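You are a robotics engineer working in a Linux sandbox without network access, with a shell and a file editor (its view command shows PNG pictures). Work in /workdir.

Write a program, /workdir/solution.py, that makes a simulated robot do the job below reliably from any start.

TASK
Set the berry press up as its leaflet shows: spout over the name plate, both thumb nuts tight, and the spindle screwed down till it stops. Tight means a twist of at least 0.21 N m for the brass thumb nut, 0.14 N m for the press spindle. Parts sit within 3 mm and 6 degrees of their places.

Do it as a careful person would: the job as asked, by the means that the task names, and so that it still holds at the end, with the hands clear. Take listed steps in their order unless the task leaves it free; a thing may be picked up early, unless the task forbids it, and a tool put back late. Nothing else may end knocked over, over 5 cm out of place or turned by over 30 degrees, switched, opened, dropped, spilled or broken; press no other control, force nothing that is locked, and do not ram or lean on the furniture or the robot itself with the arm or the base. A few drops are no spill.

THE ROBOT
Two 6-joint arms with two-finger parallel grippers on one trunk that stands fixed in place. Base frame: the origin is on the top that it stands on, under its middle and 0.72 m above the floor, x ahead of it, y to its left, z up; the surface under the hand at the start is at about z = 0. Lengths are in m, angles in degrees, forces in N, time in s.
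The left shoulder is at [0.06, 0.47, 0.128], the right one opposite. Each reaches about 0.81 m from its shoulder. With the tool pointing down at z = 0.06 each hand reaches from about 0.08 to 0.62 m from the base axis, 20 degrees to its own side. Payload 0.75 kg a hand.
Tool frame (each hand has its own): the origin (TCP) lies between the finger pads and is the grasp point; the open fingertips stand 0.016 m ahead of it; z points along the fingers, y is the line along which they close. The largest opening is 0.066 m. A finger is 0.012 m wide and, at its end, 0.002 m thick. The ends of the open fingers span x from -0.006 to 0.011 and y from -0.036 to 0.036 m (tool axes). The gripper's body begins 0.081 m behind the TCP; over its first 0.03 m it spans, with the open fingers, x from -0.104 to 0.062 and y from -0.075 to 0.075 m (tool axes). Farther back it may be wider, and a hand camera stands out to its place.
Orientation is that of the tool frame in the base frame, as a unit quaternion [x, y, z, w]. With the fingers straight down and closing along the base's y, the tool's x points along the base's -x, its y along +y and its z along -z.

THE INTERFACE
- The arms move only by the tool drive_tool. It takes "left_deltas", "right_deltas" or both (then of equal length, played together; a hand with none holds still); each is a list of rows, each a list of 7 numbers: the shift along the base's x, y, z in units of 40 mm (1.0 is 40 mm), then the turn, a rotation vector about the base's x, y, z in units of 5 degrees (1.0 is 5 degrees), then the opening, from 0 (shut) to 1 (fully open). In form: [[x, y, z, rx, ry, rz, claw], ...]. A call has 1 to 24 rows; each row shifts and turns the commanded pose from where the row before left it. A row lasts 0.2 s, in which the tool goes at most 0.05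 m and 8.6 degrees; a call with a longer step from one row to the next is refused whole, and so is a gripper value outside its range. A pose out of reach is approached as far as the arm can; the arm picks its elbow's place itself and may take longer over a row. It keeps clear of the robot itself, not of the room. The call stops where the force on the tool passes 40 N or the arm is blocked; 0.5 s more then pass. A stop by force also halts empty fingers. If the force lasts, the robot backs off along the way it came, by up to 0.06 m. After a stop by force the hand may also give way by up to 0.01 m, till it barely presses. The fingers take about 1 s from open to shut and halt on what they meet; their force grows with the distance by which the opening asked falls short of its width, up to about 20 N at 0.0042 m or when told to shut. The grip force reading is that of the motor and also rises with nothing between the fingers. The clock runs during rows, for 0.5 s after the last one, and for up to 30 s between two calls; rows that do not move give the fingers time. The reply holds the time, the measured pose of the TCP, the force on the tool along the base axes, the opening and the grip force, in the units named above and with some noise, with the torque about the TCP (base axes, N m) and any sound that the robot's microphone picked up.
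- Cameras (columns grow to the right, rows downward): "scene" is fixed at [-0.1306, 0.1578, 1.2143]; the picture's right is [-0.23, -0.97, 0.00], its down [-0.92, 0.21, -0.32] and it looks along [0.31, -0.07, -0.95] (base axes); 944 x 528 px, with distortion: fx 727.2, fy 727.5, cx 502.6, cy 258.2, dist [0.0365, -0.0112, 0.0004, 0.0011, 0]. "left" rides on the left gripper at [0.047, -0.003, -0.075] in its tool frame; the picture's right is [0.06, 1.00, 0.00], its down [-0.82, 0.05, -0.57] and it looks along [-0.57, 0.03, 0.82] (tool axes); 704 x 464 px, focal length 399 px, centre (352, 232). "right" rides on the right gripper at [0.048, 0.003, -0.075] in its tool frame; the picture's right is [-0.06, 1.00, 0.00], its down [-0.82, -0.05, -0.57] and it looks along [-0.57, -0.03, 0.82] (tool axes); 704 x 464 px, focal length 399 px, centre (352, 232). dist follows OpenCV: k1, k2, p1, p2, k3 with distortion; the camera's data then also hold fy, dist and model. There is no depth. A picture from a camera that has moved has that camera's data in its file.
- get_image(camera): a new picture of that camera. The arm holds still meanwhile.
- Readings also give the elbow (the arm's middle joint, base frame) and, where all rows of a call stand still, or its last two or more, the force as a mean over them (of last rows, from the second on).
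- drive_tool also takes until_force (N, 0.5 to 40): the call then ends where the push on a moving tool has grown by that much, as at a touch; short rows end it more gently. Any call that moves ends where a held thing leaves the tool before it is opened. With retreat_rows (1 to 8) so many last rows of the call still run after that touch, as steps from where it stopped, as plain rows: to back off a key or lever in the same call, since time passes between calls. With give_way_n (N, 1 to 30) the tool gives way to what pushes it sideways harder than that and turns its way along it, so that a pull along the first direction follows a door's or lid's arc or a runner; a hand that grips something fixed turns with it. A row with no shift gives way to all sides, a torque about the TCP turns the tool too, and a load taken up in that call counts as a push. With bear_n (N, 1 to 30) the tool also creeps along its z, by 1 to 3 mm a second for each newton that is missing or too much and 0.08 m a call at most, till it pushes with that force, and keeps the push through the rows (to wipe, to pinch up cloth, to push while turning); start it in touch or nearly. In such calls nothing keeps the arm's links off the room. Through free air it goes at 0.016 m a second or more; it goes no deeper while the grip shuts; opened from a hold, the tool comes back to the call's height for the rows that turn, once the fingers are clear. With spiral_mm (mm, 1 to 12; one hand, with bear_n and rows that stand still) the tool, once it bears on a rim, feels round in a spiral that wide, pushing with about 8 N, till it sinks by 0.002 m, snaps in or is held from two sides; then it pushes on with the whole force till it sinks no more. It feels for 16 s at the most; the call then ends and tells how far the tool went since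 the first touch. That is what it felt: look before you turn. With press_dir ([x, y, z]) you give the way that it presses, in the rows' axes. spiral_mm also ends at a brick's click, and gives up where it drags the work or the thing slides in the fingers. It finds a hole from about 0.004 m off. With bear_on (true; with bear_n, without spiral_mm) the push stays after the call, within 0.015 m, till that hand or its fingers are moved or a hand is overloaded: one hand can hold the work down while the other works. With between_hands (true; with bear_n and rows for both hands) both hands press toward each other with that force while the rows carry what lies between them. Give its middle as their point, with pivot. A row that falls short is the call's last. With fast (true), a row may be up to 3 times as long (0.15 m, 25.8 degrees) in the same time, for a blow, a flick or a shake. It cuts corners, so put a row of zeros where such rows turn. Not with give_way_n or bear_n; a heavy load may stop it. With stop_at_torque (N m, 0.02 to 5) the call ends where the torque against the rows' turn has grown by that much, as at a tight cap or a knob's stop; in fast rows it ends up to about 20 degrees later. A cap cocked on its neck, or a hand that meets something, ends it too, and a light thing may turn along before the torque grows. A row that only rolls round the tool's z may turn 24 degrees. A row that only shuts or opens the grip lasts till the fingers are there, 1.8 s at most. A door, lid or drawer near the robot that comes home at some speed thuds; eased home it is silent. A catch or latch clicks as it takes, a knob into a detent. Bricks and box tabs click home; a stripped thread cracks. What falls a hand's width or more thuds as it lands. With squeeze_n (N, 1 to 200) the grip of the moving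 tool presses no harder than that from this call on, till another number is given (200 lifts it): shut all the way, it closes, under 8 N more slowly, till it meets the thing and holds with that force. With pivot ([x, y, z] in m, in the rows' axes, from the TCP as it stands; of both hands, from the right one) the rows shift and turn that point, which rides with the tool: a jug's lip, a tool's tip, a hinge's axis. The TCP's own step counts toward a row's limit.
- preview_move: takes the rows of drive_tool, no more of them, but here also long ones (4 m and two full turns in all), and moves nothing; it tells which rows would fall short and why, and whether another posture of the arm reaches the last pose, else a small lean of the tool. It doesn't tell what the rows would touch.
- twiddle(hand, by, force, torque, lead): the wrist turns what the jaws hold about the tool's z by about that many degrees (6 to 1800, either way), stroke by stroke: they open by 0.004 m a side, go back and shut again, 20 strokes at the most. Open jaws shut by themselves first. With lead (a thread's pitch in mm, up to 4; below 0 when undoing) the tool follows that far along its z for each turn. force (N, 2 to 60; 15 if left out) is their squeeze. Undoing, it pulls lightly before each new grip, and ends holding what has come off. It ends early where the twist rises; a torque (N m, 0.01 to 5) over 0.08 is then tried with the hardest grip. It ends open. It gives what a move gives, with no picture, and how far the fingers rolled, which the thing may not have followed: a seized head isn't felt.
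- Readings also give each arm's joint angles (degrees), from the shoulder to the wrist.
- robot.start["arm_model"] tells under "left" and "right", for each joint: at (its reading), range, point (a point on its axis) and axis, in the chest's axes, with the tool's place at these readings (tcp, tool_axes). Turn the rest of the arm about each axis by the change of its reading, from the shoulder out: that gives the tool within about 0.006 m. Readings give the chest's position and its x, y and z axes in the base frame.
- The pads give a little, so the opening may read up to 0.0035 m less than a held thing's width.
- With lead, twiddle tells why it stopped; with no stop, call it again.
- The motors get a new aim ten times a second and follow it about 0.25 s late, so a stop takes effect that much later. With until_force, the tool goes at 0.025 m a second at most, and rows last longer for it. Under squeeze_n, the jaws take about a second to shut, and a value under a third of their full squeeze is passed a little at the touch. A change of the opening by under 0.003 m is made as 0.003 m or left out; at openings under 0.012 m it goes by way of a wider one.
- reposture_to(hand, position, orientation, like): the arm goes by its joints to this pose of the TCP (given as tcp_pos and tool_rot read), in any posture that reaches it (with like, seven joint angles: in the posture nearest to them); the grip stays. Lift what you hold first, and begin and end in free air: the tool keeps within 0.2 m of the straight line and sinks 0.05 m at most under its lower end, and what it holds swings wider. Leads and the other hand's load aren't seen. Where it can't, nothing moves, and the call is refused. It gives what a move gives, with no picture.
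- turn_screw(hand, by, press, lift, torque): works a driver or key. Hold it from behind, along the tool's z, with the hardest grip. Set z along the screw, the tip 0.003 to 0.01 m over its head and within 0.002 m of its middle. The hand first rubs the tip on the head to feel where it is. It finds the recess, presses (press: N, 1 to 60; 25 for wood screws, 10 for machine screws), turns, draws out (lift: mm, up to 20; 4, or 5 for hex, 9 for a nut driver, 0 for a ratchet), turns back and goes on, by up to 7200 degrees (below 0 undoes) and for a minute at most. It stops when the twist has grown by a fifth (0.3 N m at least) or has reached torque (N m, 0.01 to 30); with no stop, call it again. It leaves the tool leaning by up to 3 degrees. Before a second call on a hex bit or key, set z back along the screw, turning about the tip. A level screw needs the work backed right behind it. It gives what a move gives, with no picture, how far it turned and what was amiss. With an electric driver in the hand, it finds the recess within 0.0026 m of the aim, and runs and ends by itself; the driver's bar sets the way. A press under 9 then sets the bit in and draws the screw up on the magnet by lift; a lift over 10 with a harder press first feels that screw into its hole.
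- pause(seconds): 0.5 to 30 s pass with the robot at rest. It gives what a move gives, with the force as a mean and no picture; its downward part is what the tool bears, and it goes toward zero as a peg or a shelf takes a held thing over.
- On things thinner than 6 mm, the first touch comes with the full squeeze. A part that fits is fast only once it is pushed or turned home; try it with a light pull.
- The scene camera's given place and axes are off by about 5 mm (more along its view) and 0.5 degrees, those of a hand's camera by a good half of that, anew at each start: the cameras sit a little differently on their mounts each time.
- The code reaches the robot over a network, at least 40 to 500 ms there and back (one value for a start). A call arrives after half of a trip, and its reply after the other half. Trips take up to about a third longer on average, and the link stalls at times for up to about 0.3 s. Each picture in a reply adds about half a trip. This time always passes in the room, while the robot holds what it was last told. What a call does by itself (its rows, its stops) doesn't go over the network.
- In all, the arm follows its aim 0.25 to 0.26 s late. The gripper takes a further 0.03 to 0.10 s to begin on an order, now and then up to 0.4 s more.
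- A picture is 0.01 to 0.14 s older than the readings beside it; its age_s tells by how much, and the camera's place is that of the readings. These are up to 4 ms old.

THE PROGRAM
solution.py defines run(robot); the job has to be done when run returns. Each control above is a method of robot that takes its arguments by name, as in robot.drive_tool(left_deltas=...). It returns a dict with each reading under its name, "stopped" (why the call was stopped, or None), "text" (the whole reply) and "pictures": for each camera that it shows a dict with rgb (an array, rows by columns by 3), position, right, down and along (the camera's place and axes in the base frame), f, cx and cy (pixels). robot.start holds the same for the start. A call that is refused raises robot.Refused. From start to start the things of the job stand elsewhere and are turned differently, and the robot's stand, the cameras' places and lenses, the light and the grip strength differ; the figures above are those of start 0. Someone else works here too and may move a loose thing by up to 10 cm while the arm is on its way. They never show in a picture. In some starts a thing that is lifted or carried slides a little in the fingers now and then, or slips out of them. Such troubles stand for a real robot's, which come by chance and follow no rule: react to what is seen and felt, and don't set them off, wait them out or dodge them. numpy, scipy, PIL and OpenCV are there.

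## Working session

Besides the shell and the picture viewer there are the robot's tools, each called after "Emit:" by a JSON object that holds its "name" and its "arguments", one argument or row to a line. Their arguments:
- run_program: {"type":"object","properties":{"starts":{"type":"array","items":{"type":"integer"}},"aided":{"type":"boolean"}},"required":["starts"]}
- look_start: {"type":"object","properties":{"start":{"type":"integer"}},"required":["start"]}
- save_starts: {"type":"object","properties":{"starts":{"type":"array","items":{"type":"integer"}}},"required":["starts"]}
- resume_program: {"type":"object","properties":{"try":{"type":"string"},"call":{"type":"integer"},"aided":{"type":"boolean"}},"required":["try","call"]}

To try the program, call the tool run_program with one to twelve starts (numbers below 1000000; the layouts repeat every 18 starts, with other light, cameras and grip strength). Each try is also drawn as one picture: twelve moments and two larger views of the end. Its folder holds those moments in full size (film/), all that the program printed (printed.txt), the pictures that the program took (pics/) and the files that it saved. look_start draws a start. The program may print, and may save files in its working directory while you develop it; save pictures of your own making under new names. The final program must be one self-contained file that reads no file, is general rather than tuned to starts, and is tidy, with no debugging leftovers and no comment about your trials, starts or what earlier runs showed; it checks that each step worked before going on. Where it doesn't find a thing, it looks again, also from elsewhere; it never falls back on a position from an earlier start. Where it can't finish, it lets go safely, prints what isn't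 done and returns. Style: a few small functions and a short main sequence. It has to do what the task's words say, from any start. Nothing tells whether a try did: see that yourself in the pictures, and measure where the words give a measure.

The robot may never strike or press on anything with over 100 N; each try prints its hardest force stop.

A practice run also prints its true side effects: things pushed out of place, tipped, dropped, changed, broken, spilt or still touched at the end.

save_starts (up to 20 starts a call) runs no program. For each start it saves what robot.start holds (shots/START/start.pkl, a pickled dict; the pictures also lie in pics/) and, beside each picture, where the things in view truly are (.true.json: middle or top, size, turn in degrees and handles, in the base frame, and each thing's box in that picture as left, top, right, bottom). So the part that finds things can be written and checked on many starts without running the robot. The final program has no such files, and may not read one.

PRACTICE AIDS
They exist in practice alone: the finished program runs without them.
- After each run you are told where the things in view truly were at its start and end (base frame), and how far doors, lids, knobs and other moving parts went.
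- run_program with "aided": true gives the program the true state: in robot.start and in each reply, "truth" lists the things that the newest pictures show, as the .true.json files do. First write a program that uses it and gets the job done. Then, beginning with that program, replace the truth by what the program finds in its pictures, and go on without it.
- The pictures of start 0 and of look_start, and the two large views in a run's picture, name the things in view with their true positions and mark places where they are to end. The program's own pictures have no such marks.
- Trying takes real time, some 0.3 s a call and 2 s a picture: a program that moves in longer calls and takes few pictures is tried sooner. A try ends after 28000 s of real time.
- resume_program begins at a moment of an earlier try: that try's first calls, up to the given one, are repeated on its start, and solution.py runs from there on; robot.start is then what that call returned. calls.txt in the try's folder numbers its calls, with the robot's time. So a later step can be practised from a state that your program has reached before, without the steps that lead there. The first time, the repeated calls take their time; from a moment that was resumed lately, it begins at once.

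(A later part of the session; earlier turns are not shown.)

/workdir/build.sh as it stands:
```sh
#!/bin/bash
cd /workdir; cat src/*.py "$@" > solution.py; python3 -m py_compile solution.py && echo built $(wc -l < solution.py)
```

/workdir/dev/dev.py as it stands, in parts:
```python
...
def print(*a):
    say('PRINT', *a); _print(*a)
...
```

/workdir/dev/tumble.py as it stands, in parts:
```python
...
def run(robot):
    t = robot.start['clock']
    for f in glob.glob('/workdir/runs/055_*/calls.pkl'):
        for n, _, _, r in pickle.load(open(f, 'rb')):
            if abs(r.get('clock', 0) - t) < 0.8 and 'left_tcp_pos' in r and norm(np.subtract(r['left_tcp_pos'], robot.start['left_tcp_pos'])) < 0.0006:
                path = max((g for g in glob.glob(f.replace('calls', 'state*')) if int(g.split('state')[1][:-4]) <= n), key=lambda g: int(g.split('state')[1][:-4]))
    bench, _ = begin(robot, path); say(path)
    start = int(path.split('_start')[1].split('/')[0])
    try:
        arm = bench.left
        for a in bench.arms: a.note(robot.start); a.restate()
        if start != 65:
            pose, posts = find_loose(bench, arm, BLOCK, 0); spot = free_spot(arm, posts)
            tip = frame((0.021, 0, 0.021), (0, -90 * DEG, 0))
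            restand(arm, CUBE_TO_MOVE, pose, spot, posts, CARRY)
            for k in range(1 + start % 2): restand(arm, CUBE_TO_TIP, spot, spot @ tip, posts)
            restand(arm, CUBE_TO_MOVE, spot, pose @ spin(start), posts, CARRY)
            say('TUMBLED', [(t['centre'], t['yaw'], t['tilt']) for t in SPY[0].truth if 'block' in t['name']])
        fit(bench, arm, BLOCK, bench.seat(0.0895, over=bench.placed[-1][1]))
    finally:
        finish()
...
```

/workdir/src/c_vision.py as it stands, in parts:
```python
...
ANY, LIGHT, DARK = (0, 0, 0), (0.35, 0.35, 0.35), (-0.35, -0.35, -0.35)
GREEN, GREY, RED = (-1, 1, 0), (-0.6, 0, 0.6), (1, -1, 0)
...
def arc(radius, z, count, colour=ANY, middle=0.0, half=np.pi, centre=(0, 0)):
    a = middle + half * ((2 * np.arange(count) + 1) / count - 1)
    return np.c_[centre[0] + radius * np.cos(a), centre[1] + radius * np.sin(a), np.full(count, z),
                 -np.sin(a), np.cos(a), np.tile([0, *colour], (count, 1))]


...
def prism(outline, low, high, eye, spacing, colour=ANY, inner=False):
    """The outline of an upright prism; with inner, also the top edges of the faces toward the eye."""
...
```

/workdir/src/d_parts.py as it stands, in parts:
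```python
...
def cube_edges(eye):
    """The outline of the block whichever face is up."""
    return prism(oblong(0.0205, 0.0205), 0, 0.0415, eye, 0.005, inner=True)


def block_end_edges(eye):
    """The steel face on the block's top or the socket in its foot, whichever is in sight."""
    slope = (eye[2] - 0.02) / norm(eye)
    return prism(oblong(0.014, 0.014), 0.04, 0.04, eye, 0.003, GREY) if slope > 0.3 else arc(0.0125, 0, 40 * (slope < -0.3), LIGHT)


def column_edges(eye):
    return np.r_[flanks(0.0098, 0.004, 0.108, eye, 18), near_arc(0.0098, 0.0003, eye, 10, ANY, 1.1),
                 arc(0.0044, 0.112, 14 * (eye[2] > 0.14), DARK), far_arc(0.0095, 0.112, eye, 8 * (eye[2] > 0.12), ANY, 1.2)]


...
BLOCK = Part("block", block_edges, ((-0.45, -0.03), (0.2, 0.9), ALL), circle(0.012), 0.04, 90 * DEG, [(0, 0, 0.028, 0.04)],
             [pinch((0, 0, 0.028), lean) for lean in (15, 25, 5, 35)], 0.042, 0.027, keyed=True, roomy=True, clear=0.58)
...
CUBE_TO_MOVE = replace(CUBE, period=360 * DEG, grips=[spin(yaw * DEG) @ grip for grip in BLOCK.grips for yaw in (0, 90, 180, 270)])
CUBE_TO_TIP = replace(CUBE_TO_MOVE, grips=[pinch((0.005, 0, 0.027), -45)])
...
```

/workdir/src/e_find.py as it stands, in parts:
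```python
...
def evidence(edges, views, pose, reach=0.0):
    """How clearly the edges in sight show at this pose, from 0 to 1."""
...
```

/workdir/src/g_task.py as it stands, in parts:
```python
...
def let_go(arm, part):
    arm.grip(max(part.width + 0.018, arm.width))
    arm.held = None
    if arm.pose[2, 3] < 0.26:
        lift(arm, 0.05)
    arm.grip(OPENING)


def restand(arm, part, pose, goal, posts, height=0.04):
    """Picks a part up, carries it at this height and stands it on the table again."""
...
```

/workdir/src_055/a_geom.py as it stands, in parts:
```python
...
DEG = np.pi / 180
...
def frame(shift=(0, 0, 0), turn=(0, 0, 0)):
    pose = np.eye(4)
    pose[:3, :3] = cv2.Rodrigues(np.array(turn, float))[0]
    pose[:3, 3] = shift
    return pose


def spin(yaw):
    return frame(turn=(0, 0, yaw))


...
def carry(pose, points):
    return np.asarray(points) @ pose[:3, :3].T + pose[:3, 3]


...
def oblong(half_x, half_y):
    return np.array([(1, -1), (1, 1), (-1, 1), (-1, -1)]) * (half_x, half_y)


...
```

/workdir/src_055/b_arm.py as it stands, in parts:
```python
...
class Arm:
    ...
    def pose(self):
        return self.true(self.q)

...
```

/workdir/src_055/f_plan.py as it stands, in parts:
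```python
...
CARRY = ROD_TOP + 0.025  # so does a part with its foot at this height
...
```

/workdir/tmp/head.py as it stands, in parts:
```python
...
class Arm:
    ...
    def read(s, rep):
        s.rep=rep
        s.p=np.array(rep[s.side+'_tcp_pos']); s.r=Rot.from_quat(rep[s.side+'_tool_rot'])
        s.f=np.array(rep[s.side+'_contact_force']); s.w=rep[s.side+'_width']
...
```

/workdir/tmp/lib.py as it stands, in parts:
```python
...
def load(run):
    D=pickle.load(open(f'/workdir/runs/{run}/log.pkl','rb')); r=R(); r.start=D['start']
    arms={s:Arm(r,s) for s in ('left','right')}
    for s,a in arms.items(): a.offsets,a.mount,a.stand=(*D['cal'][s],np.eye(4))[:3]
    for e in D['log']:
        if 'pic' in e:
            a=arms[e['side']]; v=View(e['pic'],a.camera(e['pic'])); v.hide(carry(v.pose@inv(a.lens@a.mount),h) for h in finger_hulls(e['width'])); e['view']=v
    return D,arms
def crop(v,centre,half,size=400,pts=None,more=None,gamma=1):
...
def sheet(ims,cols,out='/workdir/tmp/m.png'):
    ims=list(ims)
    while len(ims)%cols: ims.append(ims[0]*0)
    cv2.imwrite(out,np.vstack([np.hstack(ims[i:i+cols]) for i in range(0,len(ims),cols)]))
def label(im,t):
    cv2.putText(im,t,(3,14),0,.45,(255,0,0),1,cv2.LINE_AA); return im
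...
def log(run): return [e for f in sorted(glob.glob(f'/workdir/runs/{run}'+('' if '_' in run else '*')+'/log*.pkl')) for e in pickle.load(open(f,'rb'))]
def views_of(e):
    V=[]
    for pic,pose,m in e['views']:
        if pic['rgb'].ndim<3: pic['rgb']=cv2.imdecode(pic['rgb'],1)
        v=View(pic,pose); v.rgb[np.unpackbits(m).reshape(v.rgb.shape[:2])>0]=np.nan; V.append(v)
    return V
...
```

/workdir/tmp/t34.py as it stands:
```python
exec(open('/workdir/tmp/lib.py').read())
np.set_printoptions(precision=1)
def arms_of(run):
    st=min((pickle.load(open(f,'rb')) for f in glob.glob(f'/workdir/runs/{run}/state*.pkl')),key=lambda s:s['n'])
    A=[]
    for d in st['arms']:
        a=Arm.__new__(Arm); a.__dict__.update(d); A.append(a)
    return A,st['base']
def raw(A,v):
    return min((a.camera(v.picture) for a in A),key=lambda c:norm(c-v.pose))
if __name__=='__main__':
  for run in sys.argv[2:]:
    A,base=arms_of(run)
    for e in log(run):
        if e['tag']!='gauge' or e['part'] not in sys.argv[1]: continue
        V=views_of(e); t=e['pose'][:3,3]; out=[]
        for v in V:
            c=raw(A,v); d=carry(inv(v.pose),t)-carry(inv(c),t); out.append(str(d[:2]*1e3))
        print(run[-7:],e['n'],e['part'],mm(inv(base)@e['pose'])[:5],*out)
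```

```bash
cd /workdir && cat dev/dev.py dev/full.py dev/flip.py; cat tmp/brief.sh; ls runs | tail -20; cat runs/056_start70/dev.txt | tail -30
```

```text
# ------------------------------------------------ dev harness
import pickle, sys, time
np.set_printoptions(precision=1, suppress=True, linewidth=200)
LOG = []; CALLS = []
OUT = open('dev.txt', 'w')
class Spy:
    def __init__(self, robot, n=0):
        self.robot, self.start, self.n, self.clock, self.truth = robot, robot.start, n, 0, None
    def __getattr__(self, name):
        f = getattr(self.robot, name)
        if not callable(f) or name == 'Refused': return f
        def call(**kw):
            self.n += 1
            r = f(**kw); self.clock = r.get('clock', self.clock)
            CALLS.append((self.n, name, kw, {k: v for k, v in r.items() if k != 'pictures'}))
            if 'truth' in r: self.truth = r['truth']
            if r.get('stopped'): say('STOP', name, r['stopped'][:110])
            if 'heard' in r['text'] or 'sound' in r['text']: say('SOUND', [l for l in r['text'].splitlines() if 'heard' in l or 'sound' in l])
            return r
        return call
SPY = [None]
_print = print
def say(*a):
    _print(f'[{SPY[0].n} {SPY[0].clock:.0f}s]', *a, file=OUT, flush=True)
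def print(*a):
    say('PRINT', *a); _print(*a)
def mm(pose):
    t = twist(pose); return np.r_[t[:3] * 1e3, t[3:] / DEG]
def spy_on(name, show):
    f = globals()[name]
    def g(*a, **k):
        r = f(*a, **k); show(r, *a, **k); return r
    globals()[name] = g
def keep(tag, part, views, pose, **kw):
    LOG.append(dict(tag=tag, n=SPY[0].n, part=part, pose=pose, views=[(v.picture, v.pose.copy(), np.packbits(np.isnan(v.rgb[..., 0]))) for v in views], **kw))
NAMES = {p.edges: p.name for p in (PAN, DRUM, PLATE, BLOCK, COLUMN, YOKE, NUT, SPINDLE)}
NAMES[upturned_nut_edges] = 'nut'; NAMES[cube_edges] = 'block'
PARTS = {p.name: p for p in (PAN, DRUM, PLATE, BLOCK, COLUMN, YOKE, NUT, SPINDLE)}
def _refine(r, edges, views, pose, about, spread, reach=0.005, base=None):
    if base is not None: keep('gauge', NAMES.get(edges), views, r, base=base, about=about)
spy_on('refine', _refine)
def _locate(r, edges, views, guesses, spread, about=None):
    if spread is UPRIGHT or spread is ON_THREAD: keep('pre', NAMES[edges], views, r[0]); say('pre-grasp', mm(inv(guesses[0]) @ r[0]), round(r[1], 2))
spy_on('locate', _locate)
spy_on('calibrate', lambda r, arms, *a: say('calib', None if r is None else mm(r), [a.offsets / DEG for a in arms]))
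def _search(r, part, views, zone):
    if not LOG or LOG[-1]['tag'] != 'survey' or LOG[-1]['n'] != SPY[0].n: keep('survey', part.name, views, np.eye(4), found={})
    LOG[-1]['found'][part.name] = r
spy_on('search', _search)
spy_on('survey', lambda r, *a: say('survey', *[f"{k}:" + ','.join('(%.0f %.0f %.2f)' % (*q[:2, 3] * 1e3, c) for q, c in v[:3]) for k, v in LOG[-1]['found'].items()]))
def _standing(r, part, views, pose, reach):
    if len(views) == 1: keep('close', part.name, views, r[0]); say('close', mm(inv(pose) @ r[0]), round(r[1], 2))
spy_on('standing', _standing)
spy_on('plan', lambda r, arm, part, *a: say('plan', part.name, round(r[0], 2), 'tilt', round(180 - tilt(r[1]) / DEG), 'yaws', round(heading(r[2] @ r[1]) / DEG), round(heading(r[3] @ r[1]) / DEG)))
spy_on('gauge', lambda r, bench, arm, part, guesses, *a: say('gauge', part.name, 'moved', mm(inv(guesses[0]) @ r[0]), 'at', mm(inv(bench.base) @ r[0]), round(r[1], 2)))
def checkpoint(bench, **extra):
    state = dict(base=bench.base, placed=[(p.name, q) for p, q in bench.placed], loose=[[p.name for p in bench.loose[a]] for a in bench.arms],
                 arms=[{k: v for k, v in a.__dict__.items() if k not in ('robot', 'other')} for a in bench.arms], n=SPY[0].n, extra=extra)
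    pickle.dump(state, open(f'state{SPY[0].n}.pkl', 'wb'))
def begin(robot, path=None):
    if path is None:
        SPY[0] = Spy(robot); return Bench(SPY[0]), {}
    state = pickle.load(open(path, 'rb')); SPY[0] = Spy(robot, state['n'])
    bench = Bench.__new__(Bench); bench.robot = SPY[0]; bench.untightened = [NUT, NUT, SPINDLE]
    bench.left, bench.right = bench.arms = Arm.__new__(Arm), Arm.__new__(Arm)
    bench.left.other, bench.right.other = bench.right, bench.left
    for a, d in zip(bench.arms, state['arms']):
        d.pop('play', 0); a.__dict__.update(d); a.robot = SPY[0]
        if 'command' not in d: a.bias = np.zeros(6); a.restate()
    bench.base = state['base']; bench.placed = [(PARTS[n], q) for n, q in state['placed']]
    bench.loose = {a: [PARTS[n] for n in l] for a, l in zip(bench.arms, state['loose'])}
    return bench, state['extra']
def finish():
    def pack(p): return dict(p, rgb=cv2.imencode('.png', p['rgb'])[1]) if p['rgb'].ndim == 3 else p
    for k in range(0, len(LOG), 16):
        pickle.dump([dict(e, views=[(pack(p), a, m) for p, a, m in e['views']]) for e in LOG[k:k + 16]], open(f'log{k // 16:02d}.pkl', 'wb'))
    pickle.dump(CALLS, open('calls.pkl', 'wb'))
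def _lower(arm, part, seat, lower=lower):
    trace = []; step = arm.step
    def traced(*a, **k):
        r = step(*a, **k); trace.append('(%.1f %.1f %.1f)' % tuple(offset(arm, seat) * 1e3)); return r
    arm.step = traced
    try: return lower(arm, part, seat)
    finally:
        del arm.step; say('lower', ' '.join(trace))
lower = _lower
spy_on('pick', lambda r, arm, *a: say('gripped', arm.width))
def truth(name=''):
    return [(t['centre'], t['yaw'], t['tilt']) for t in SPY[0].truth or [] if name in t['name'] and norm(np.subtract(t['centre'][:2], (.24, -.01))) < .15]
spy_on('fit', lambda r, bench, arm, part, *a: (say('PLACED', part.name, mm(inv(bench.base) @ r), truth(part.name)), checkpoint(bench)))
spy_on('stand_on_rim', lambda r, *a: say('RIM', mm(r)))
spy_on('tighten', lambda r, arm: say('tighten', r, [c[3][arm.side + '_moment'][2] for c in CALLS[-20:] if len(c[2].get(arm.side + '_deltas', ())) == 4], 'grip', arm.reply[arm.side + '_gripper_force']))
spy_on('regrip', lambda r, arm, part, goal: OUT.write('  regrip %s %.1f' % (arm.miss(goal) * 1e3, arm.width * 1e3)))
spy_on('fasten', lambda r, bench, arm, thread, *a: (say('SCREWED', truth(thread.part.name)), checkpoint(bench)))
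spy_on('find_base', lambda r, bench: checkpoint(bench))
def _turn(arm, thread, pose, last_z, f=turn_home):
    n = len(CALLS)
    try: return f(arm, thread, pose, last_z)
    finally:
        R = [c[3] for c in CALLS[n:] if arm.side + '_width' in c[3]]
        say('TURNED', round(sum(b[arm.side + '_joint angles'][6] - a[arm.side + '_joint angles'][6] for a, b in zip(R, R[1:]) if min(a[arm.side + '_gripper_force'], b[arm.side + '_gripper_force']) > 15)))
turn_home = _turn
_run = run
def run(robot):
    SPY[0] = Spy(robot)
    try: _run(SPY[0]); say('END')
    finally: finish()
import glob
def run(robot):
    t = robot.start['clock']
    for f in glob.glob('/workdir/runs/039_*/calls.pkl') + ['/workdir/runs/040_start66/calls.pkl']:
        for n, _, _, r in pickle.load(open(f, 'rb')):
            if glob.glob(f.replace('calls', f'state{n}')) and abs(r.get('clock', 0) - t) < 0.8 and norm(np.subtract(r['right_tcp_pos'], robot.start['right_tcp_pos'])) < 0.003: path = f.replace('calls', f'state{n}')
    bench, _ = begin(robot, path); say(path)
    try:
        arm = bench.right
        for a in bench.arms: a.restate()
        if '040' in path: return fasten(bench, arm, ROD_THREAD, bench.seat(0.16, -ROD_Y), 0.1524)
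        for y in (ROD_Y, -ROD_Y): fit(bench, arm, NUT, bench.seat(0.16, y))
    finally:
        finish()
#!/bin/bash
for d in /workdir/runs/$1_start*; do echo "== $(basename $d)"; sed -E 's/  regrip \[[^]]*\] [0-9.]+//g; s/ +/ /g' $d/dev.txt | grep -E "${2:-PRINT|SOUND|tighten|STOP}" | grep -v "torque grew" | sed -E 's/0\.([0-9]+),/\1/g; s/the commanded pose.*//' | cut -c1-${3:-190}; done
048_start3
049_start20
050_start1
051_start20
052_start1
053_start66
054_start1
055_start64
055_start65
055_start67
055_start69
055_start70
055_start71
055_start72
055_start73
055_start74
055_start75
055_start76
055_start77
056_start70
[255 0s] /workdir/runs/055_start70/state255.pkl
[265 411s] survey block:(403 162 0.86),(450 229 0.47),(466 353 0.46)
[268 419s] close [ 0.8  0.  -1.3  0.  -0.  -0.2] 0.89
[268 419s] plan block 0.18 tilt 15 yaws -12 -140
[271 423s] pre-grasp [-1.1  0.2 -0.7 -0.1 -0.3  0.1] 0.85
[275 428s] gripped 0.0411
[288 449s] lower (1.1 -1.3 21.4) (-1.0 -0.1 17.0) (0.0 -0.4 12.1) (-0.3 -0.3 4.5) (-0.8 -0.3 0.5)
[294 456s] RESTOOD [([0.252, 0.244, 0.02], 129.0, 0)]
[294 456s] plan block 0.15 tilt 45 yaws -140 -140
[297 461s] pre-grasp [ 0.2 -0.6 -1.7  0.  -0.2 -2.1] 0.88
[301 466s] gripped 0.0413
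[313 483s] lower (0.4 0.1 20.9) (0.1 0.1 16.6) (-0.1 -0.8 11.6) (-0.1 -0.1 4.9) (-0.3 0.4 -0.8)
[319 489s] RESTOOD [([0.248, 0.241, 0.021], 131.0, 90)]
[319 489s] plan block 0.16 tilt 15 yaws -140 39
[322 493s] pre-grasp [ 1.2 -0.3  0.   0.  -1.1  0.1] 0.75
[327 499s] gripped 0.0413
[331 502s] STOP drive_tool stopped in row 1 (left hand): the held thing left the tool; the commanded pose is now the measured one
```

```bash
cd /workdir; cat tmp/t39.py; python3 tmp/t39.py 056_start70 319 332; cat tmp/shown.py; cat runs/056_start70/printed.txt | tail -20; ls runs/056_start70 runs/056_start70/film
```

```text
__name__='x'
exec(open('/workdir/tmp/t34.py').read())
run=sys.argv[1]; A,B=arms_of(run); rg=[int(x) for x in sys.argv[2:]]
C=pickle.load(open(f'/workdir/runs/{run}/calls.pkl','rb'))
for n,name,kw,r in C:
    if any(lo<=n<=hi for lo,hi in zip(rg[::2],rg[1::2])) and name=='drive_tool':
        s=[k.split('_')[0] for k in kw if 'deltas' in k][0]; R=np.array(kw[s+'_deltas']); a=A[s=='right']; a.note(r); p=inv(B)@a.pose
        print(n,s[0],len(R),R[:,:3].sum(0)*40,round(R[:,5].sum()*5),'->',p[:3,3]*1e3,'q6',round(a.q[5]/DEG),'w',round(a.width*1e3,1),'F',np.array(r[s+'_contact_force']),'Mz',r[s+'_moment'][2],'STOP' if r['stopped'] else '')
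exec(open('/workdir/tmp/lib.py').read())
# shown.py run half size cols mid call...
L={e['n']:e for e in log(sys.argv[1])}
sheet([im for i in sys.argv[6:] for im in shown(L[int(i)],float(sys.argv[2]),int(sys.argv[3]),float(sys.argv[5]))],int(sys.argv[4]))
Traceback (most recent call last):
  File "solution.py", line 1461, in run
    restand(arm, CUBE_TO_MOVE, spot, pose @ spin(start), posts, CARRY)
    ~~~~~~~^^^^^^^^^^^^^^^^^^^^^^^^^^^^^^^^^^^^^^^^^^^^^^^^^^^^^^^^^^^
  File "solution.py", line 1384, in g
    r = f(*a, **k); show(r, *a, **k); return r
  File "solution.py", line 1195, in restand
    lift(arm, height)
    ~~~~^^^^^^^^^^^^^
  File "solution.py", line 1125, in lift
    arm.move(raised(start, height), 0.004)
    ~~~~~~~~^^^^^^^^^^^^^^^^^^^^^^^^^^^^^^
  File "solution.py", line 269, in move
    raise Trouble(f"the {self.side} arm was stopped: {self.reply['stopped']}")
<run_path>.Trouble: the left arm was stopped: stopped in row 1 (left hand): the held thing left the tool; the commanded pose is now the measured one
runs/056_start70:
calls.pkl
calls.txt
dev.txt
film
film.png
log00.pkl
pics
printed.txt
solution.py

runs/056_start70/film:
00_0s.png
01_27s.png
02_50s.png
03_73s.png
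04_105s.png
05_137s.png
06_176s.png
07_223s.png
08_279s.png
09_344s.png
10_428s.png
11_503s.pngTraceback (most recent call last):
  File "/workdir/tmp/t39.py", line 3, in <module>
    run=sys.argv[1]; A,B=arms_of(run); rg=[int(x) for x in sys.argv[2:]]
                         ~~~~~~~^^^^^
  File "<string>", line 4, in arms_of
ValueError: min() iterable argument is empty
```

```bash
cd /workdir && python3 - <<'E'
import pickle, numpy as np
np.set_printoptions(precision=1,suppress=True)
for n,name,kw,r in pickle.load(open('runs/056_start70/calls.pkl','rb')):
    if n>=319 and name=='drive_tool':
        R=np.array(kw['left_deltas']); print(n,len(R),R[:,:3].sum(0)*40,R[-1,6],np.array(r['left_tcp_pos'])*1e3,r['left_width'],r['left_gripper_force'],r['left_contact_force'],r['stopped'])
print(r['text'][:800])
E
python3 tmp/t58.py 'runs/055*' | tail -20
```

```text
319 3 [0. 0. 0.] 1.0 [257.4 250.3  84.9] 0.066 0.1 [1.0, -0.3, -1.7] None
320 9 [-10.8  -5.4  -1.6] 1.0 [249.2 246.2  86.3] 0.066 0.1 [3.3, -1.9, -1.1] None
321 2 [  0.6  -1.5 -19.4] 1.0 [251.7 243.2  77. ] 0.066 0.1 [0.5, 0.3, 1.5] None
323 3 [0. 0. 0.] 0.9090909090909091 [250.5 242.7  76.1] 0.06 0.0 [1.3, 0.8, 1.5] None
324 2 [ -0.2   2.5 -17.6] 0.9090909090909091 [249.3 244.3  59.4] 0.06 0.0 [1.0, -0.4, 2.3] None
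325 2 [  1.1   0.6 -23.9] 0.9090909090909091 [251.8 244.5  35.2] 0.06 0.1 [-0.1, -0.1, 1.0] None
326 2 [-0.5 -2.4  8.9] 0.9090909090909091 [249.9 245.   34.8] 0.06 0.0 [3.2, -2.2, 0.2] None
327 3 [0. 0. 0.] 0.0 [249.6 244.9  34.7] 0.0413 28.8 [2.0, -2.1, -0.4] None
328 2 [ 2.4 -2.2 10.9] 0.0 [248.3 244.8  42.2] 0.0413 28.8 [0.4, -1.2, -3.2] None
329 2 [ 1.5  0.8 10.6] 0.0 [249.5 244.1  52.8] 0.0413 28.5 [-0.2, -0.3, -2.3] None
330 2 [-0.2  1.  11.9] 0.0 [249.5 244.7  64.9] 0.0421 0.0 [-0.4, -0.8, -2.6] None
331 8 [ -6.1   2.7 163. ] 0.0 [249.9 245.3  65.5] 0.005 0.1 [0.0, -0.9, -2.3] stopped in row 1 (left hand): the held thing left the tool; the commanded pose is now the measured one
clock: 502.5
left_tcp_pos: [0.2499, 0.2453, 0.0655]
left_tool_rot: [0.92, 0.365, -0.134, 0.04]
left_contact_force: [0.0, -0.9, -2.3]
left_moment: [0.02, -0.02, 0.0]
left_width: 0.005
left_gripper_force: 0.1
left_joint angles: [39.2, -0.8, 0.0, 125.7, 18.1, 60.1, -107.3]
left_elbow: [0.1031, 0.4351, 0.4291]
right_tcp_pos: [0.1231, -0.3287, 0.3308]
right_tool_rot: [-0.546, 0.838, -0.005, -0.026]
right_contact_force: [1.3, 1.3, 1.6]
right_moment: [0.01, 0.0, 0.0]
right_width: 0.066
right_gripper_force: 0.0
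right_joint angles: [64.5, -32.6, 0.0, 99.6, 1.2, 115.9, -1.1]
right_elbow: [0.012, -0.571, 0.4127]
left joints allow a turn about the tool's z of: [60.0, -280.0]
chest position: [-0.0001, 0.0001, 0.128]
chest axes: [[1.0, 0.0, 0.0], [0.0, 1.0, 0.0], [0.0, 0.0, 1.0]]
stopped in row 1 (left 
Counter() Counter()
{}
```

View /workdir/runs/056_start70/film/11_503s.png

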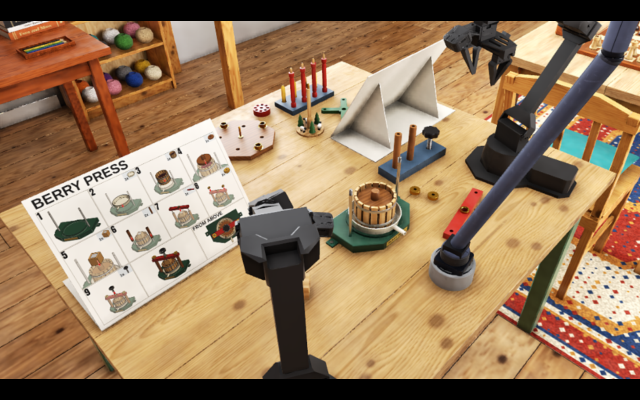

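```bash
cd /workdir && python3 - <<'E'
p='dev/tumble.py'; s=open(p).read()
s=s.replace("""            restand(arm, CUBE_TO_MOVE, pose, spot, posts, CARRY)
            for k in range(1 + start % 2): restand(arm, CUBE_TO_TIP, spot, spot @ tip, posts)
            restand(arm, CUBE_TO_MOVE, spot, pose @ spin(start), posts, CARRY)
""","""            try:
                restand(arm, CUBE_TO_MOVE, pose, spot, posts, CARRY)
                for k in range(1 + start % 2): restand(arm, CUBE_TO_TIP, spot, spot @ tip, posts)
                restand(arm, CUBE_TO_MOVE, spot, pose @ spin(start), posts, CARRY)
            except Trouble: let_go(arm, BLOCK)
""")
open(p,'w').write(s)
E
./build.sh dev/dev.py dev/tumble.py; grep -n -E "STOP|PRINT|gripped" runs/055_start65/dev.txt | tail -12 | cut -c1-150; ls runs/055_start65/state*
```

```text
built 1472
28:[191 338s] gripped 0.0207
39:[257 444s] gripped 0.0413
40:[261 450s] STOP drive_tool stopped in row 8 (left hand): the held thing left the tool; the commanded pose is now the measured one
42:[261 450s] PRINT Trying again: the block slipped out of the fingers.
44:[277 474s] PRINT Trying again: the block was not found.
46:[291 496s] PRINT Trying again: the block was not found.
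49:[306 522s] PRINT Trying again: the block is no longer where it was seen.
51:[323 547s] PRINT Trying again: the block was not found.
53:[337 569s] PRINT Trying again: the block was not found.
54:[340 575s] PRINT Stopped: the block could not be set.
55:[340 575s] PRINT Not set: block, column, column, yoke, nut, nut, spindle
56:[340 575s] PRINT Not tight: nut, nut, spindle
runs/055_start65/state103.pkl
runs/055_start65/state170.pkl
runs/055_start65/state237.pkl
runs/055_start65/state39.pkl
```

Emit:
{"name": "resume_program", "arguments": {
  "try": "055_start71",
  "call": 241,
  "aided": true
}}

```text
start 71: the program crashed; ended at 599 s after 163 calls; force stops 0; side effects: none; picture: runs/057_start71/film.png
truly, at the start (base frame, m): juice pan middle [0.219, 0.176, 0.013], turned -87.0 degrees; slatted press drum middle [0.213, 0.399, 0.038], turned -94.0 degrees; pressing plate middle [0.364, 0.321, 0.018], turned -116.0 degrees; pressure block middle [0.367, 0.072, 0.02], turned -120.0 degrees; red yoke middle [0.061, -0.185, 0.012], turned -128.0 degrees; oak column middle [0.315, -0.28, 0.082], turned -88.0 degrees; oak column middle [0.317, -0.34, 0.082], turned -88.0 degrees; press spindle middle [0.321, -0.425, 0.047], turned -88.0 degrees; brass thumb nut middle [0.326, -0.185, 0.008], turned -122.0 degrees; brass thumb nut middle [0.208, -0.259, 0.008], turned -106.0 degrees; carousel leaflet middle [0.496, -0.456, 0.133], turned 86.0 degrees; spindle holder middle [0.318, -0.355, 0.023], turned -88.0 degrees; green cross middle [0.679, -0.409, 0.006], turned 131.0 degrees
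truly, at the end (base frame, m): 
Trying again: the block was not found.
Trying again: the block was not found.
Traceback (most recent call last):
  File "solution.py", line 1465, in run
    fit(bench, arm, BLOCK, bench.seat(0.0895, over=bench.placed[-1][1]))
    ~~~^^^^^^^^^^^^^^^^^^^^^^^^^^^^^^^^^^^^^^^^^^^^^^^^^^^^^^^^^^^^^^^^^
  File "solution.py", line 1384, in g
    r = f(*a, **k); show(r, *a, **k); return r
  File "solution.py", line 1240, in fit
    seat = fetch(bench, arm, part, seat, attempt) if pose is None else pick(arm, part, pose, seat, bench.posts())
           ~~~~~^^^^^^^^^^^^^^^^^^^^^^^^^^^^^^^^^
  File "solution.py", line 1227, in fetch
    stand_block_up(arm, *find_loose(bench, arm, CUBE, attempt))
    ~~~~~~~~~~~~~~^^^^^^^^^^^^^^^^^^^^^^^^^^^^^^^^^^^^^^^^^^^^^
  File "solution.py", line 1217, in stand_block_up
    pose, tips = max(lies, key=lambda lie: evidence(block_end_edges, views, lie[0] @ np.linalg.matrix_power(tip, -lie[1]), 0.002))
                 ~~~^^^^^^^^^^^^^^^^^^^^^^^^^^^^^^^^^^^^^^^^^^^^^^^^^^^^^^^^^^^^^^^^^^^^^^^^^^^^^^^^^^^^^^^^^^^^^^^^^^^^^^^^^^^^^^
  File "solution.py", line 1217, in <lambda>
    pose, tips = max(lies, key=lambda lie: evidence(block_end_edges, views, lie[0] @ np.linalg.matrix_power(tip, -lie[1]), 0.002))
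                                           ~~~~~~~~^^^^^^^^^^^^^^^^^^^^^^^^^^^^^^^^^^^^^^^^^^^^^^^^^^^^^^^^^^^^^^^^^^^^^^^^^^^^^^
  File "solution.py", line 1384, in g
    r = f(*a, **k); show(r, *a, **k); return r
  File "solution.py", line 688, in evidence
    strength = contrast(view, pose, edges(eye), max(1, round(reach * view.picture["f"] / norm(eye))))[3]
               ~~~~~~~~^^^^^^^^^^^^^^^^^^^^^^^^^^^^^^^^^^^^^^^^^^^^^^^^^^^^^^^^^^^^^^^^^^^^^^^^^^^^^^
  File "solution.py", line 405, in contrast
    profile = np.mean([view.sample(across + k * along[:, None]) for k in (-1, 0, 1)], axis=0)
                       ~~~~~~~~~~~^^^^^^^^^^^^^^^^^^^^^^^^^^^^^
  File "solution.py", line 344, in sample
    return cv2.remap(self.rgb, u, v, cv2.INTER_LINEAR, borderValue=(np.nan,) * 3)
           ~~~~~~~~~^^^^^^^^^^^^^^^^^^^^^^^^^^^^^^^^^^^^^^^^^^^^^^^^^^^^^^^^^^^^^
cv2.error: OpenCV(4.12.0) /io/opencv/modules/imgproc/src/imgwarp.cpp:1703: error: (-215:Assertion failed) !_map1.empty() in function 'remap'
```

```bash
cd /workdir && cat tmp/lib.py; cut -c1-200 runs/057_start71/dev.txt | grep -v -E "lower|plan|pre-grasp|gripped"
```

```text
import sys,pickle,time; sys.path.insert(0,'/workdir')
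import glob; exec("".join(open(f).read() for f in sorted(glob.glob("/workdir/src/*.py"))))
np.set_printoptions(precision=4, suppress=True, linewidth=200)
class R: pass
def load(run):
    D=pickle.load(open(f'/workdir/runs/{run}/log.pkl','rb')); r=R(); r.start=D['start']
    arms={s:Arm(r,s) for s in ('left','right')}
    for s,a in arms.items(): a.offsets,a.mount,a.stand=(*D['cal'][s],np.eye(4))[:3]
    for e in D['log']:
        if 'pic' in e:
            a=arms[e['side']]; v=View(e['pic'],a.camera(e['pic'])); v.hide(carry(v.pose@inv(a.lens@a.mount),h) for h in finger_hulls(e['width'])); e['view']=v
    return D,arms
def crop(v,centre,half,size=400,pts=None,more=None,gamma=1):
    u=v.project(np.array(centre,float)); d=norm(np.array(centre)-v.pose[:3,3]); h=half/d*v.picture['f']; k=size/(2*h)
    sg=-1 if v.picture['rgb'].shape[1]==704 else 1
    M=np.array([[sg*k,0,size/2-sg*k*u[0]],[0,sg*k,size/2-sg*k*u[1]]])
    im=cv2.warpAffine(np.ascontiguousarray(v.picture['rgb'][...,::-1]),M,(size,size),flags=cv2.INTER_CUBIC)
    if gamma!=1: im=(255*(im/255.)**gamma).astype(np.uint8)
    if pts is not None:
        for q in v.project(pts): cv2.circle(im,tuple((16*(M@np.r_[q,1])).round().astype(int)),16,(255,0,255),-1,shift=4)
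    if more is not None:
        for q in more: cv2.circle(im,tuple((16*(M@np.r_[q,1])).round().astype(int)),16,(255,255,0),-1,shift=4)
    return im
def sheet(ims,cols,out='/workdir/tmp/m.png'):
    ims=list(ims)
    while len(ims)%cols: ims.append(ims[0]*0)
    cv2.imwrite(out,np.vstack([np.hstack(ims[i:i+cols]) for i in range(0,len(ims),cols)]))
def label(im,t):
    cv2.putText(im,t,(3,14),0,.45,(255,0,0),1,cv2.LINE_AA); return im
PARTS={p.name:p for p in (PAN,DRUM,PLATE,BLOCK,COLUMN,YOKE,NUT,SPINDLE)}
def log(run): return [e for f in sorted(glob.glob(f'/workdir/runs/{run}'+('' if '_' in run else '*')+'/log*.pkl')) for e in pickle.load(open(f,'rb'))]
def views_of(e):
    V=[]
    for pic,pose,m in e['views']:
        if pic['rgb'].ndim<3: pic['rgb']=cv2.imdecode(pic['rgb'],1)
        v=View(pic,pose); v.rgb[np.unpackbits(m).reshape(v.rgb.shape[:2])>0]=np.nan; V.append(v)
    return V
def mm(pose):
    t=twist(pose); return np.r_[t[:3]*1e3,t[3:]/DEG].round(1)
def shown(e,half=.1,size=460,mid=None):
    ims=[]; part=PARTS[e['part']]
    for v in views_of(e):
        P=carry(e['pose'],part.edges(carry(inv(e['pose']),v.pose[:3,3]))[:,:3]); more=None
        if 'base' in e: more=v.project(carry(e['base'],base_edges(carry(inv(e['base']),v.pose[:3,3]))[:,:3]))
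        c=carry(e['pose'],(0,0,part.face_z/2 if mid is None else mid))
        w=View(dict(v.picture,rgb=np.where(np.isnan(v.rgb),v.picture['rgb']*.6+[60,0,0],v.picture['rgb']).astype(np.uint8)),v.pose)
        ims.append(label(crop(w,c,half,size,P,more),f"{e['tag']} {e['n']}"))
    return ims
[241 0s] /workdir/runs/055_start71/state241.pkl
[251 372s] survey block:(368 74 0.92),(471 575 0.45),(451 270 0.43)
[254 379s] close [-0.   0.2 -0.9  0.  -0.   0.4] 0.81
[279 411s] RESTOOD [([0.254, 0.236, 0.02], -161.0, 0)]
[305 447s] RESTOOD [([0.254, 0.24, 0.021], -162.0, 90)]
[330 480s] RESTOOD [([0.254, 0.239, 0.02], 19.0, 180)]
[357 524s] RESTOOD []
[357 524s] TUMBLED []
[367 540s] survey block:(453 294 0.43),(472 575 0.43),(453 271 0.42)
[367 540s] PRINT Trying again: the block was not found.
[379 556s] survey block:(658 308 0.42),(668 536 0.42),(462 270 0.40)
[379 556s] PRINT Trying again: the block was not found.
[393 576s] survey block:(368 74 0.91),(346 113 0.67),(52 -156 0.56)
[396 584s] close [ 0.8 -0.3  0.4 -0.1  0.1 -1.7] 0.8
0.17 
```

```bash
cd /workdir && cat > tmp/t61.py <<'E'
exec(open('/workdir/tmp/lib.py').read())
ims=[]
for run in sys.argv[1:]:
  for e in log(run):
    if e['tag'] in('side','close','pre'):
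        for v in views_of(e):
            ims.append(label(crop(v,carry(e['pose'],(0,0,.02)),.045,300,carry(e['pose'],cube_edges(carry(inv(e['pose']),v.pose[:3,3]))[:,:3])),f"{e['tag']} {e['n']}"))
sheet(ims,4)
E
python3 tmp/t61.py 057_start71 056_start70
```

```text
(no output)
```

View /workdir/tmp/m.png

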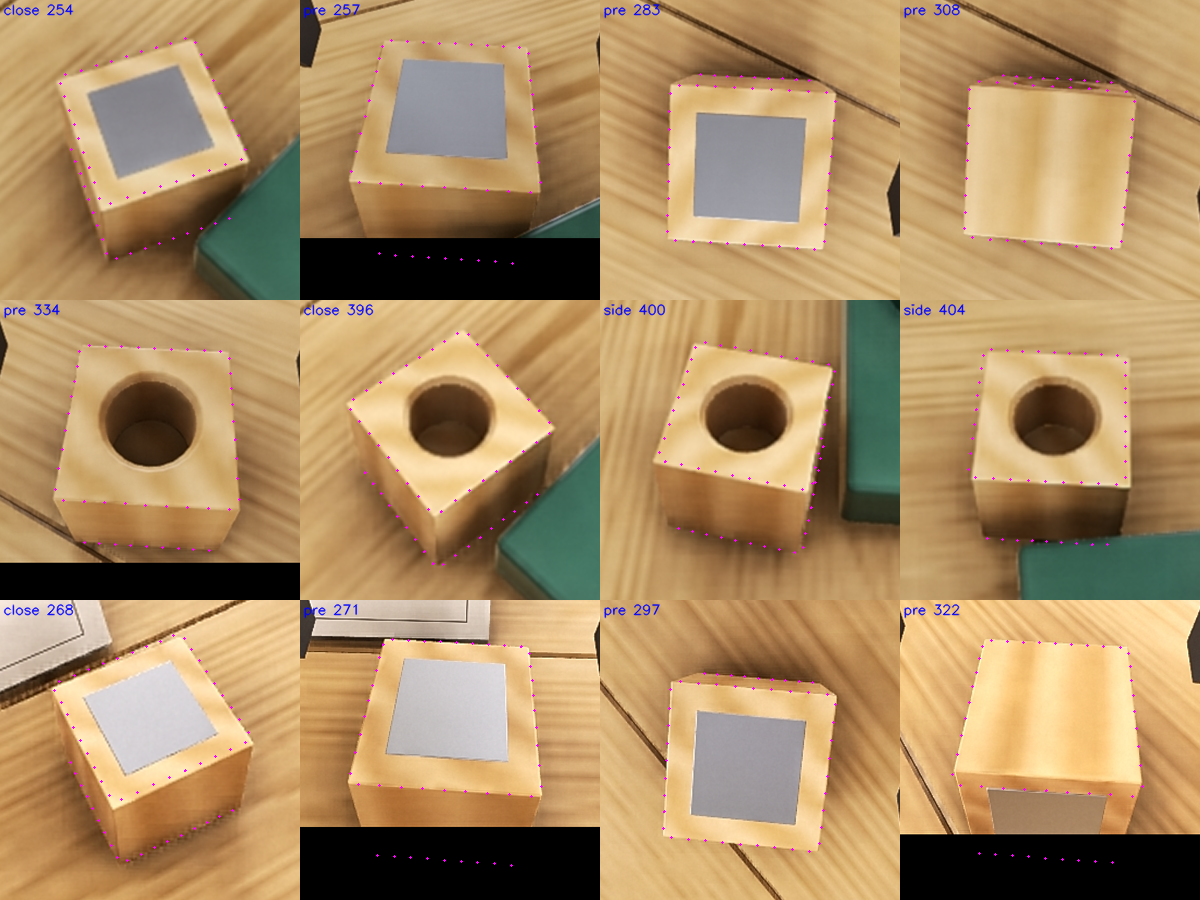

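```bash
cd /workdir && python3 - <<'E'
p='src/d_parts.py'; s=open(p).read()
old=s[s.index('def block_end_edges'):s.index('def column_edges')]
new='''def block_end_edges(eye):
    """The steel face on the block's top or the socket in its foot; seen edge on, they hardly count."""
    edges = prism(oblong(0.014, 0.014), 0.04, 0.04, eye, 0.003, GREY) if eye[2] > 0.02 else arc(0.0115, 0, 40, LIGHT)
    return edges if abs(eye[2] - 0.02) > 0.25 * norm(eye) else edges[:1]


'''
open(p,'w').write(s.replace(old,new))
E
cat > tmp/t62.py <<'E'
exec(open('/workdir/tmp/lib.py').read())
for run in sys.argv[1:]:
  E=[e for e in log(run) if e['tag']=='side']
  for a,b in zip(E[::2],E[1::2]):
    views=views_of(a)+views_of(b); pose=a['pose']
    tip = frame((0.021, 0, 0.021), (0, -90 * DEG, 0))
    print(run,a['n'],[[round(evidence(block_end_edges, views, pose@spin(y*DEG) @ np.linalg.matrix_power(tip, -k), 0.002),2) for y in (0,90,180,270)] for k in (0,1,2)])
E
python3 tmp/t62.py 057_start71 | sed 's/np.float64//g'; ./build.sh dev/dev.py dev/tumble.py
```

```text
057_start71 400 [[(0.17), (0.17), (0.17), (0.17)], [(0.12), (0.11), (0.21), (0.38)], [(0.93), (0.93), (0.93), (0.93)]]
built 1472
```

Emit:
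{"name": "resume_program", "arguments": {
  "try": "055_start74",
  "call": 266,
  "aided": true
}}

```text
start 74: the program ran to its end; ended at 850 s after 283 calls; force stops 0; side effects: none; picture: runs/058_start74/film.png
truly, at the start (base frame, m): juice pan middle [0.177, 0.124, 0.013], turned -126.0 degrees; slatted press drum middle [0.301, 0.391, 0.038], turned -73.0 degrees; pressing plate middle [0.444, 0.274, 0.018], turned -105.0 degrees; pressure block middle [0.413, 0.131, 0.02], turned -51.0 degrees; red yoke middle [0.113, -0.181, 0.012], turned -118.0 degrees; oak column middle [0.32, -0.255, 0.082], turned -97.0 degrees; oak column middle [0.313, -0.315, 0.082], turned -97.0 degrees; press spindle middle [0.303, -0.399, 0.047], turned -97.0 degrees; brass thumb nut middle [0.214, -0.256, 0.008], turned -72.0 degrees; brass thumb nut middle [0.174, -0.354, 0.008], turned -91.0 degrees; spindle holder middle [0.311, -0.33, 0.023], turned -97.0 degrees; press leaflet middle [0.615, 0.313, 0.133], turned -100.0 degrees; carousel leaflet middle [0.463, -0.487, 0.133], turned 80.0 degrees
truly, at the end (base frame, m): juice pan middle [0.253, -0.023, 0.037], turned -102.0 degrees; slatted press drum middle [0.268, -0.028, 0.066], turned -123.0 degrees; pressing plate middle [0.268, -0.028, 0.096], turned -116.0 degrees; pressure block middle [0.268, -0.027, 0.11], turned 170.0 degrees; red yoke middle [0.113, -0.181, 0.012], turned -118.0 degrees; oak column middle [0.32, -0.255, 0.082], turned -97.0 degrees; oak column middle [0.313, -0.315, 0.082], turned -97.0 degrees; press spindle middle [0.303, -0.399, 0.047], turned -97.0 degrees; brass thumb nut middle [0.214, -0.256, 0.008], turned -72.0 degrees; brass thumb nut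 middle [0.174, -0.354, 0.008], turned -91.0 degrees; spindle holder middle [0.311, -0.33, 0.023], turned -97.0 degrees
Trying again: the block was not found.
Trying again: the block was not found.
Trying again: the block is not under the hand.
```

Emit:
{"name": "resume_program", "arguments": {
  "try": "055_start65",
  "call": 267,
  "aided": true
}}

```text
start 65: the program ran to its end; ended at 762 s after 184 calls; force stops 0; side effects: none; picture: runs/059_start65/film.png
truly, at the start (base frame, m): juice pan middle [0.192, 0.155, 0.013], turned -97.0 degrees; slatted press drum middle [0.279, 0.376, 0.038], turned -113.0 degrees; pressing plate middle [0.395, 0.247, 0.018], turned -86.0 degrees; pressure block middle [0.36, 0.131, 0.02], turned -112.0 degrees; red yoke middle [0.083, -0.216, 0.012], turned -80.0 degrees; oak column middle [0.305, -0.301, 0.082], turned -110.0 degrees; oak column middle [0.284, -0.358, 0.082], turned -110.0 degrees; press spindle middle [0.255, -0.438, 0.047], turned -110.0 degrees; brass thumb nut middle [0.208, -0.27, 0.008], turned -65.0 degrees; brass thumb nut middle [0.184, -0.335, 0.008], turned -72.0 degrees; spindle holder middle [0.279, -0.372, 0.023], turned -110.0 degrees; press leaflet middle [0.619, 0.306, 0.133], turned -101.0 degrees; carousel leaflet middle [0.435, -0.514, 0.133], turned 79.0 degrees; sheep turntable middle [0.654, -0.334, 0.084], turned 79.0 degrees
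truly, at the end (base frame, m): juice pan middle [0.238, -0.044, 0.037], turned -102.0 degrees; slatted press drum middle [0.254, -0.048, 0.066], turned 163.0 degrees; pressing plate middle [0.253, -0.048, 0.096], turned -107.0 degrees; pressure block middle [0.253, -0.047, 0.11], turned -11.0 degrees; red yoke middle [0.083, -0.216, 0.012], turned -80.0 degrees; oak column middle [0.305, -0.301, 0.082], turned -110.0 degrees; oak column middle [0.284, -0.358, 0.082], turned -110.0 degrees; press spindle middle [0.255, -0.438, 0.047], turned -110.0 degrees; brass thumb nut middle [0.208, -0.27, 0.008], turned -65.0 degrees; brass thumb nut middle [0.184, -0.335, 0.008], turned -72.0 degrees; spindle holder middle [0.279, -0.372, 0.023], turned -110.0 degrees; carousel leaflet middle [0.435, -0.514, 0.133], turned 79.0 degrees
Trying again: the block was not found.
Trying again: the block was not found.
```

```bash
cd /workdir; for r in 058_start74 059_start65; do echo == $r; cut -c1-170 runs/$r/dev.txt | grep -v -E "lower|plan|gripped|gauge" | sed -n '/TUMBLED/,$p;' ; done; cut -c1-170 runs/059_start65/dev.txt | grep -v -E "lower|plan|gripped|gauge"; python3 tmp/t61.py 058_start74 059_start65
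```

```text
== 058_start74
[358 550s] TUMBLED [([0.412, 0.131, 0.021], -131.0, 90)]
[368 566s] survey block:(365 -96 0.44),(485 207 0.42),(514 374 0.41)
[368 566s] PRINT Trying again: the block was not found.
[380 583s] survey block:(517 325 0.38),(554 516 0.37),(486 198 0.36)
[380 583s] PRINT Trying again: the block was not found.
[394 603s] survey block:(414 126 0.95),(386 153 0.70),(166 -54 0.55)
[397 613s] close [ 1.2  1.2  1.2  0.1  0.  -0.1] 0.77
[408 633s] pre-grasp [-0.7 -0.1 -1.6  0.1 -0.7  0. ] 0.73
[431 667s] RESTOOD [([0.312, 0.254, 0.021], 120.0, 90)]
[435 678s] pre-grasp [-2.1  1.3 -0.2  0.1  0.9 -0.4] 0.82
[457 708s] RESTOOD [([0.316, 0.256, 0.02], 120.0, 0)]
[469 730s] survey block:(322 252 0.91),(505 339 0.44),(511 361 0.43)
[472 738s] close [ 0.4  0.6  0.1 -0.   0.   3.5] 0.85
[475 742s] pre-grasp [-1.1  0.2  1.1 -0.1 -0.1 -2.5] 0.16
[475 742s] PRINT Trying again: the block is not under the hand.
[492 766s] survey block:(228 278 0.99),(507 336 0.45),(512 370 0.41)
[495 774s] close [ 0.9  1.   2.5 -0.1  0.   0.4] 0.86
[498 777s] pre-grasp [ 0.2  0.5 -0.9  0.  -0.1  0. ] 0.87
[549 850s] PLACED block [ 0.6  0.4 89.1  0.1 -0.6 -0.2] [([0.268, -0.027, 0.11], 170.0, 0)]
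== 059_start65
[237 0s] /workdir/runs/055_start65/state237.pkl
[248 476s] survey block:(460 148 0.54),(479 210 0.52),(542 503 0.47)
[248 476s] PRINT Trying again: the block was not found.
[260 495s] survey block:(479 185 0.47),(503 139 0.44),(514 334 0.44)
[260 495s] PRINT Trying again: the block was not found.
[274 518s] survey block:(466 150 0.78),(59 -82 0.52),(73 346 0.51)
[277 528s] close [ 0.6 -1.7 -0.5 -0.1  0.  -0.2] 0.77
[288 549s] pre-grasp [ 0.4 -2.9 -3.3 -1.3  0.1  0.1] 0.75
[313 586s] RESTOOD [([0.276, 0.211, 0.021], -67.0, 90)]
[317 594s] pre-grasp [-1.9  1.2 -0.2  0.   1.2  2.8] 0.85
[340 628s] RESTOOD [([0.282, 0.214, 0.02], -71.0, 0)]
[352 651s] survey block:(282 212 0.90),(503 338 0.50),(505 356 0.48)
[355 660s] close [ 0.4  0.8  0.2 -0.   0.1  0.1] 0.83
[358 665s] pre-grasp [ 0.4  0.4 -0.4  0.  -0.1  0.1] 0.79
[421 762s] PLACED block [ 0.3  1.9 89.1  0.8 -0.3  0.3] [([0.253, -0.047, 0.11], -11.0, 0)]
```

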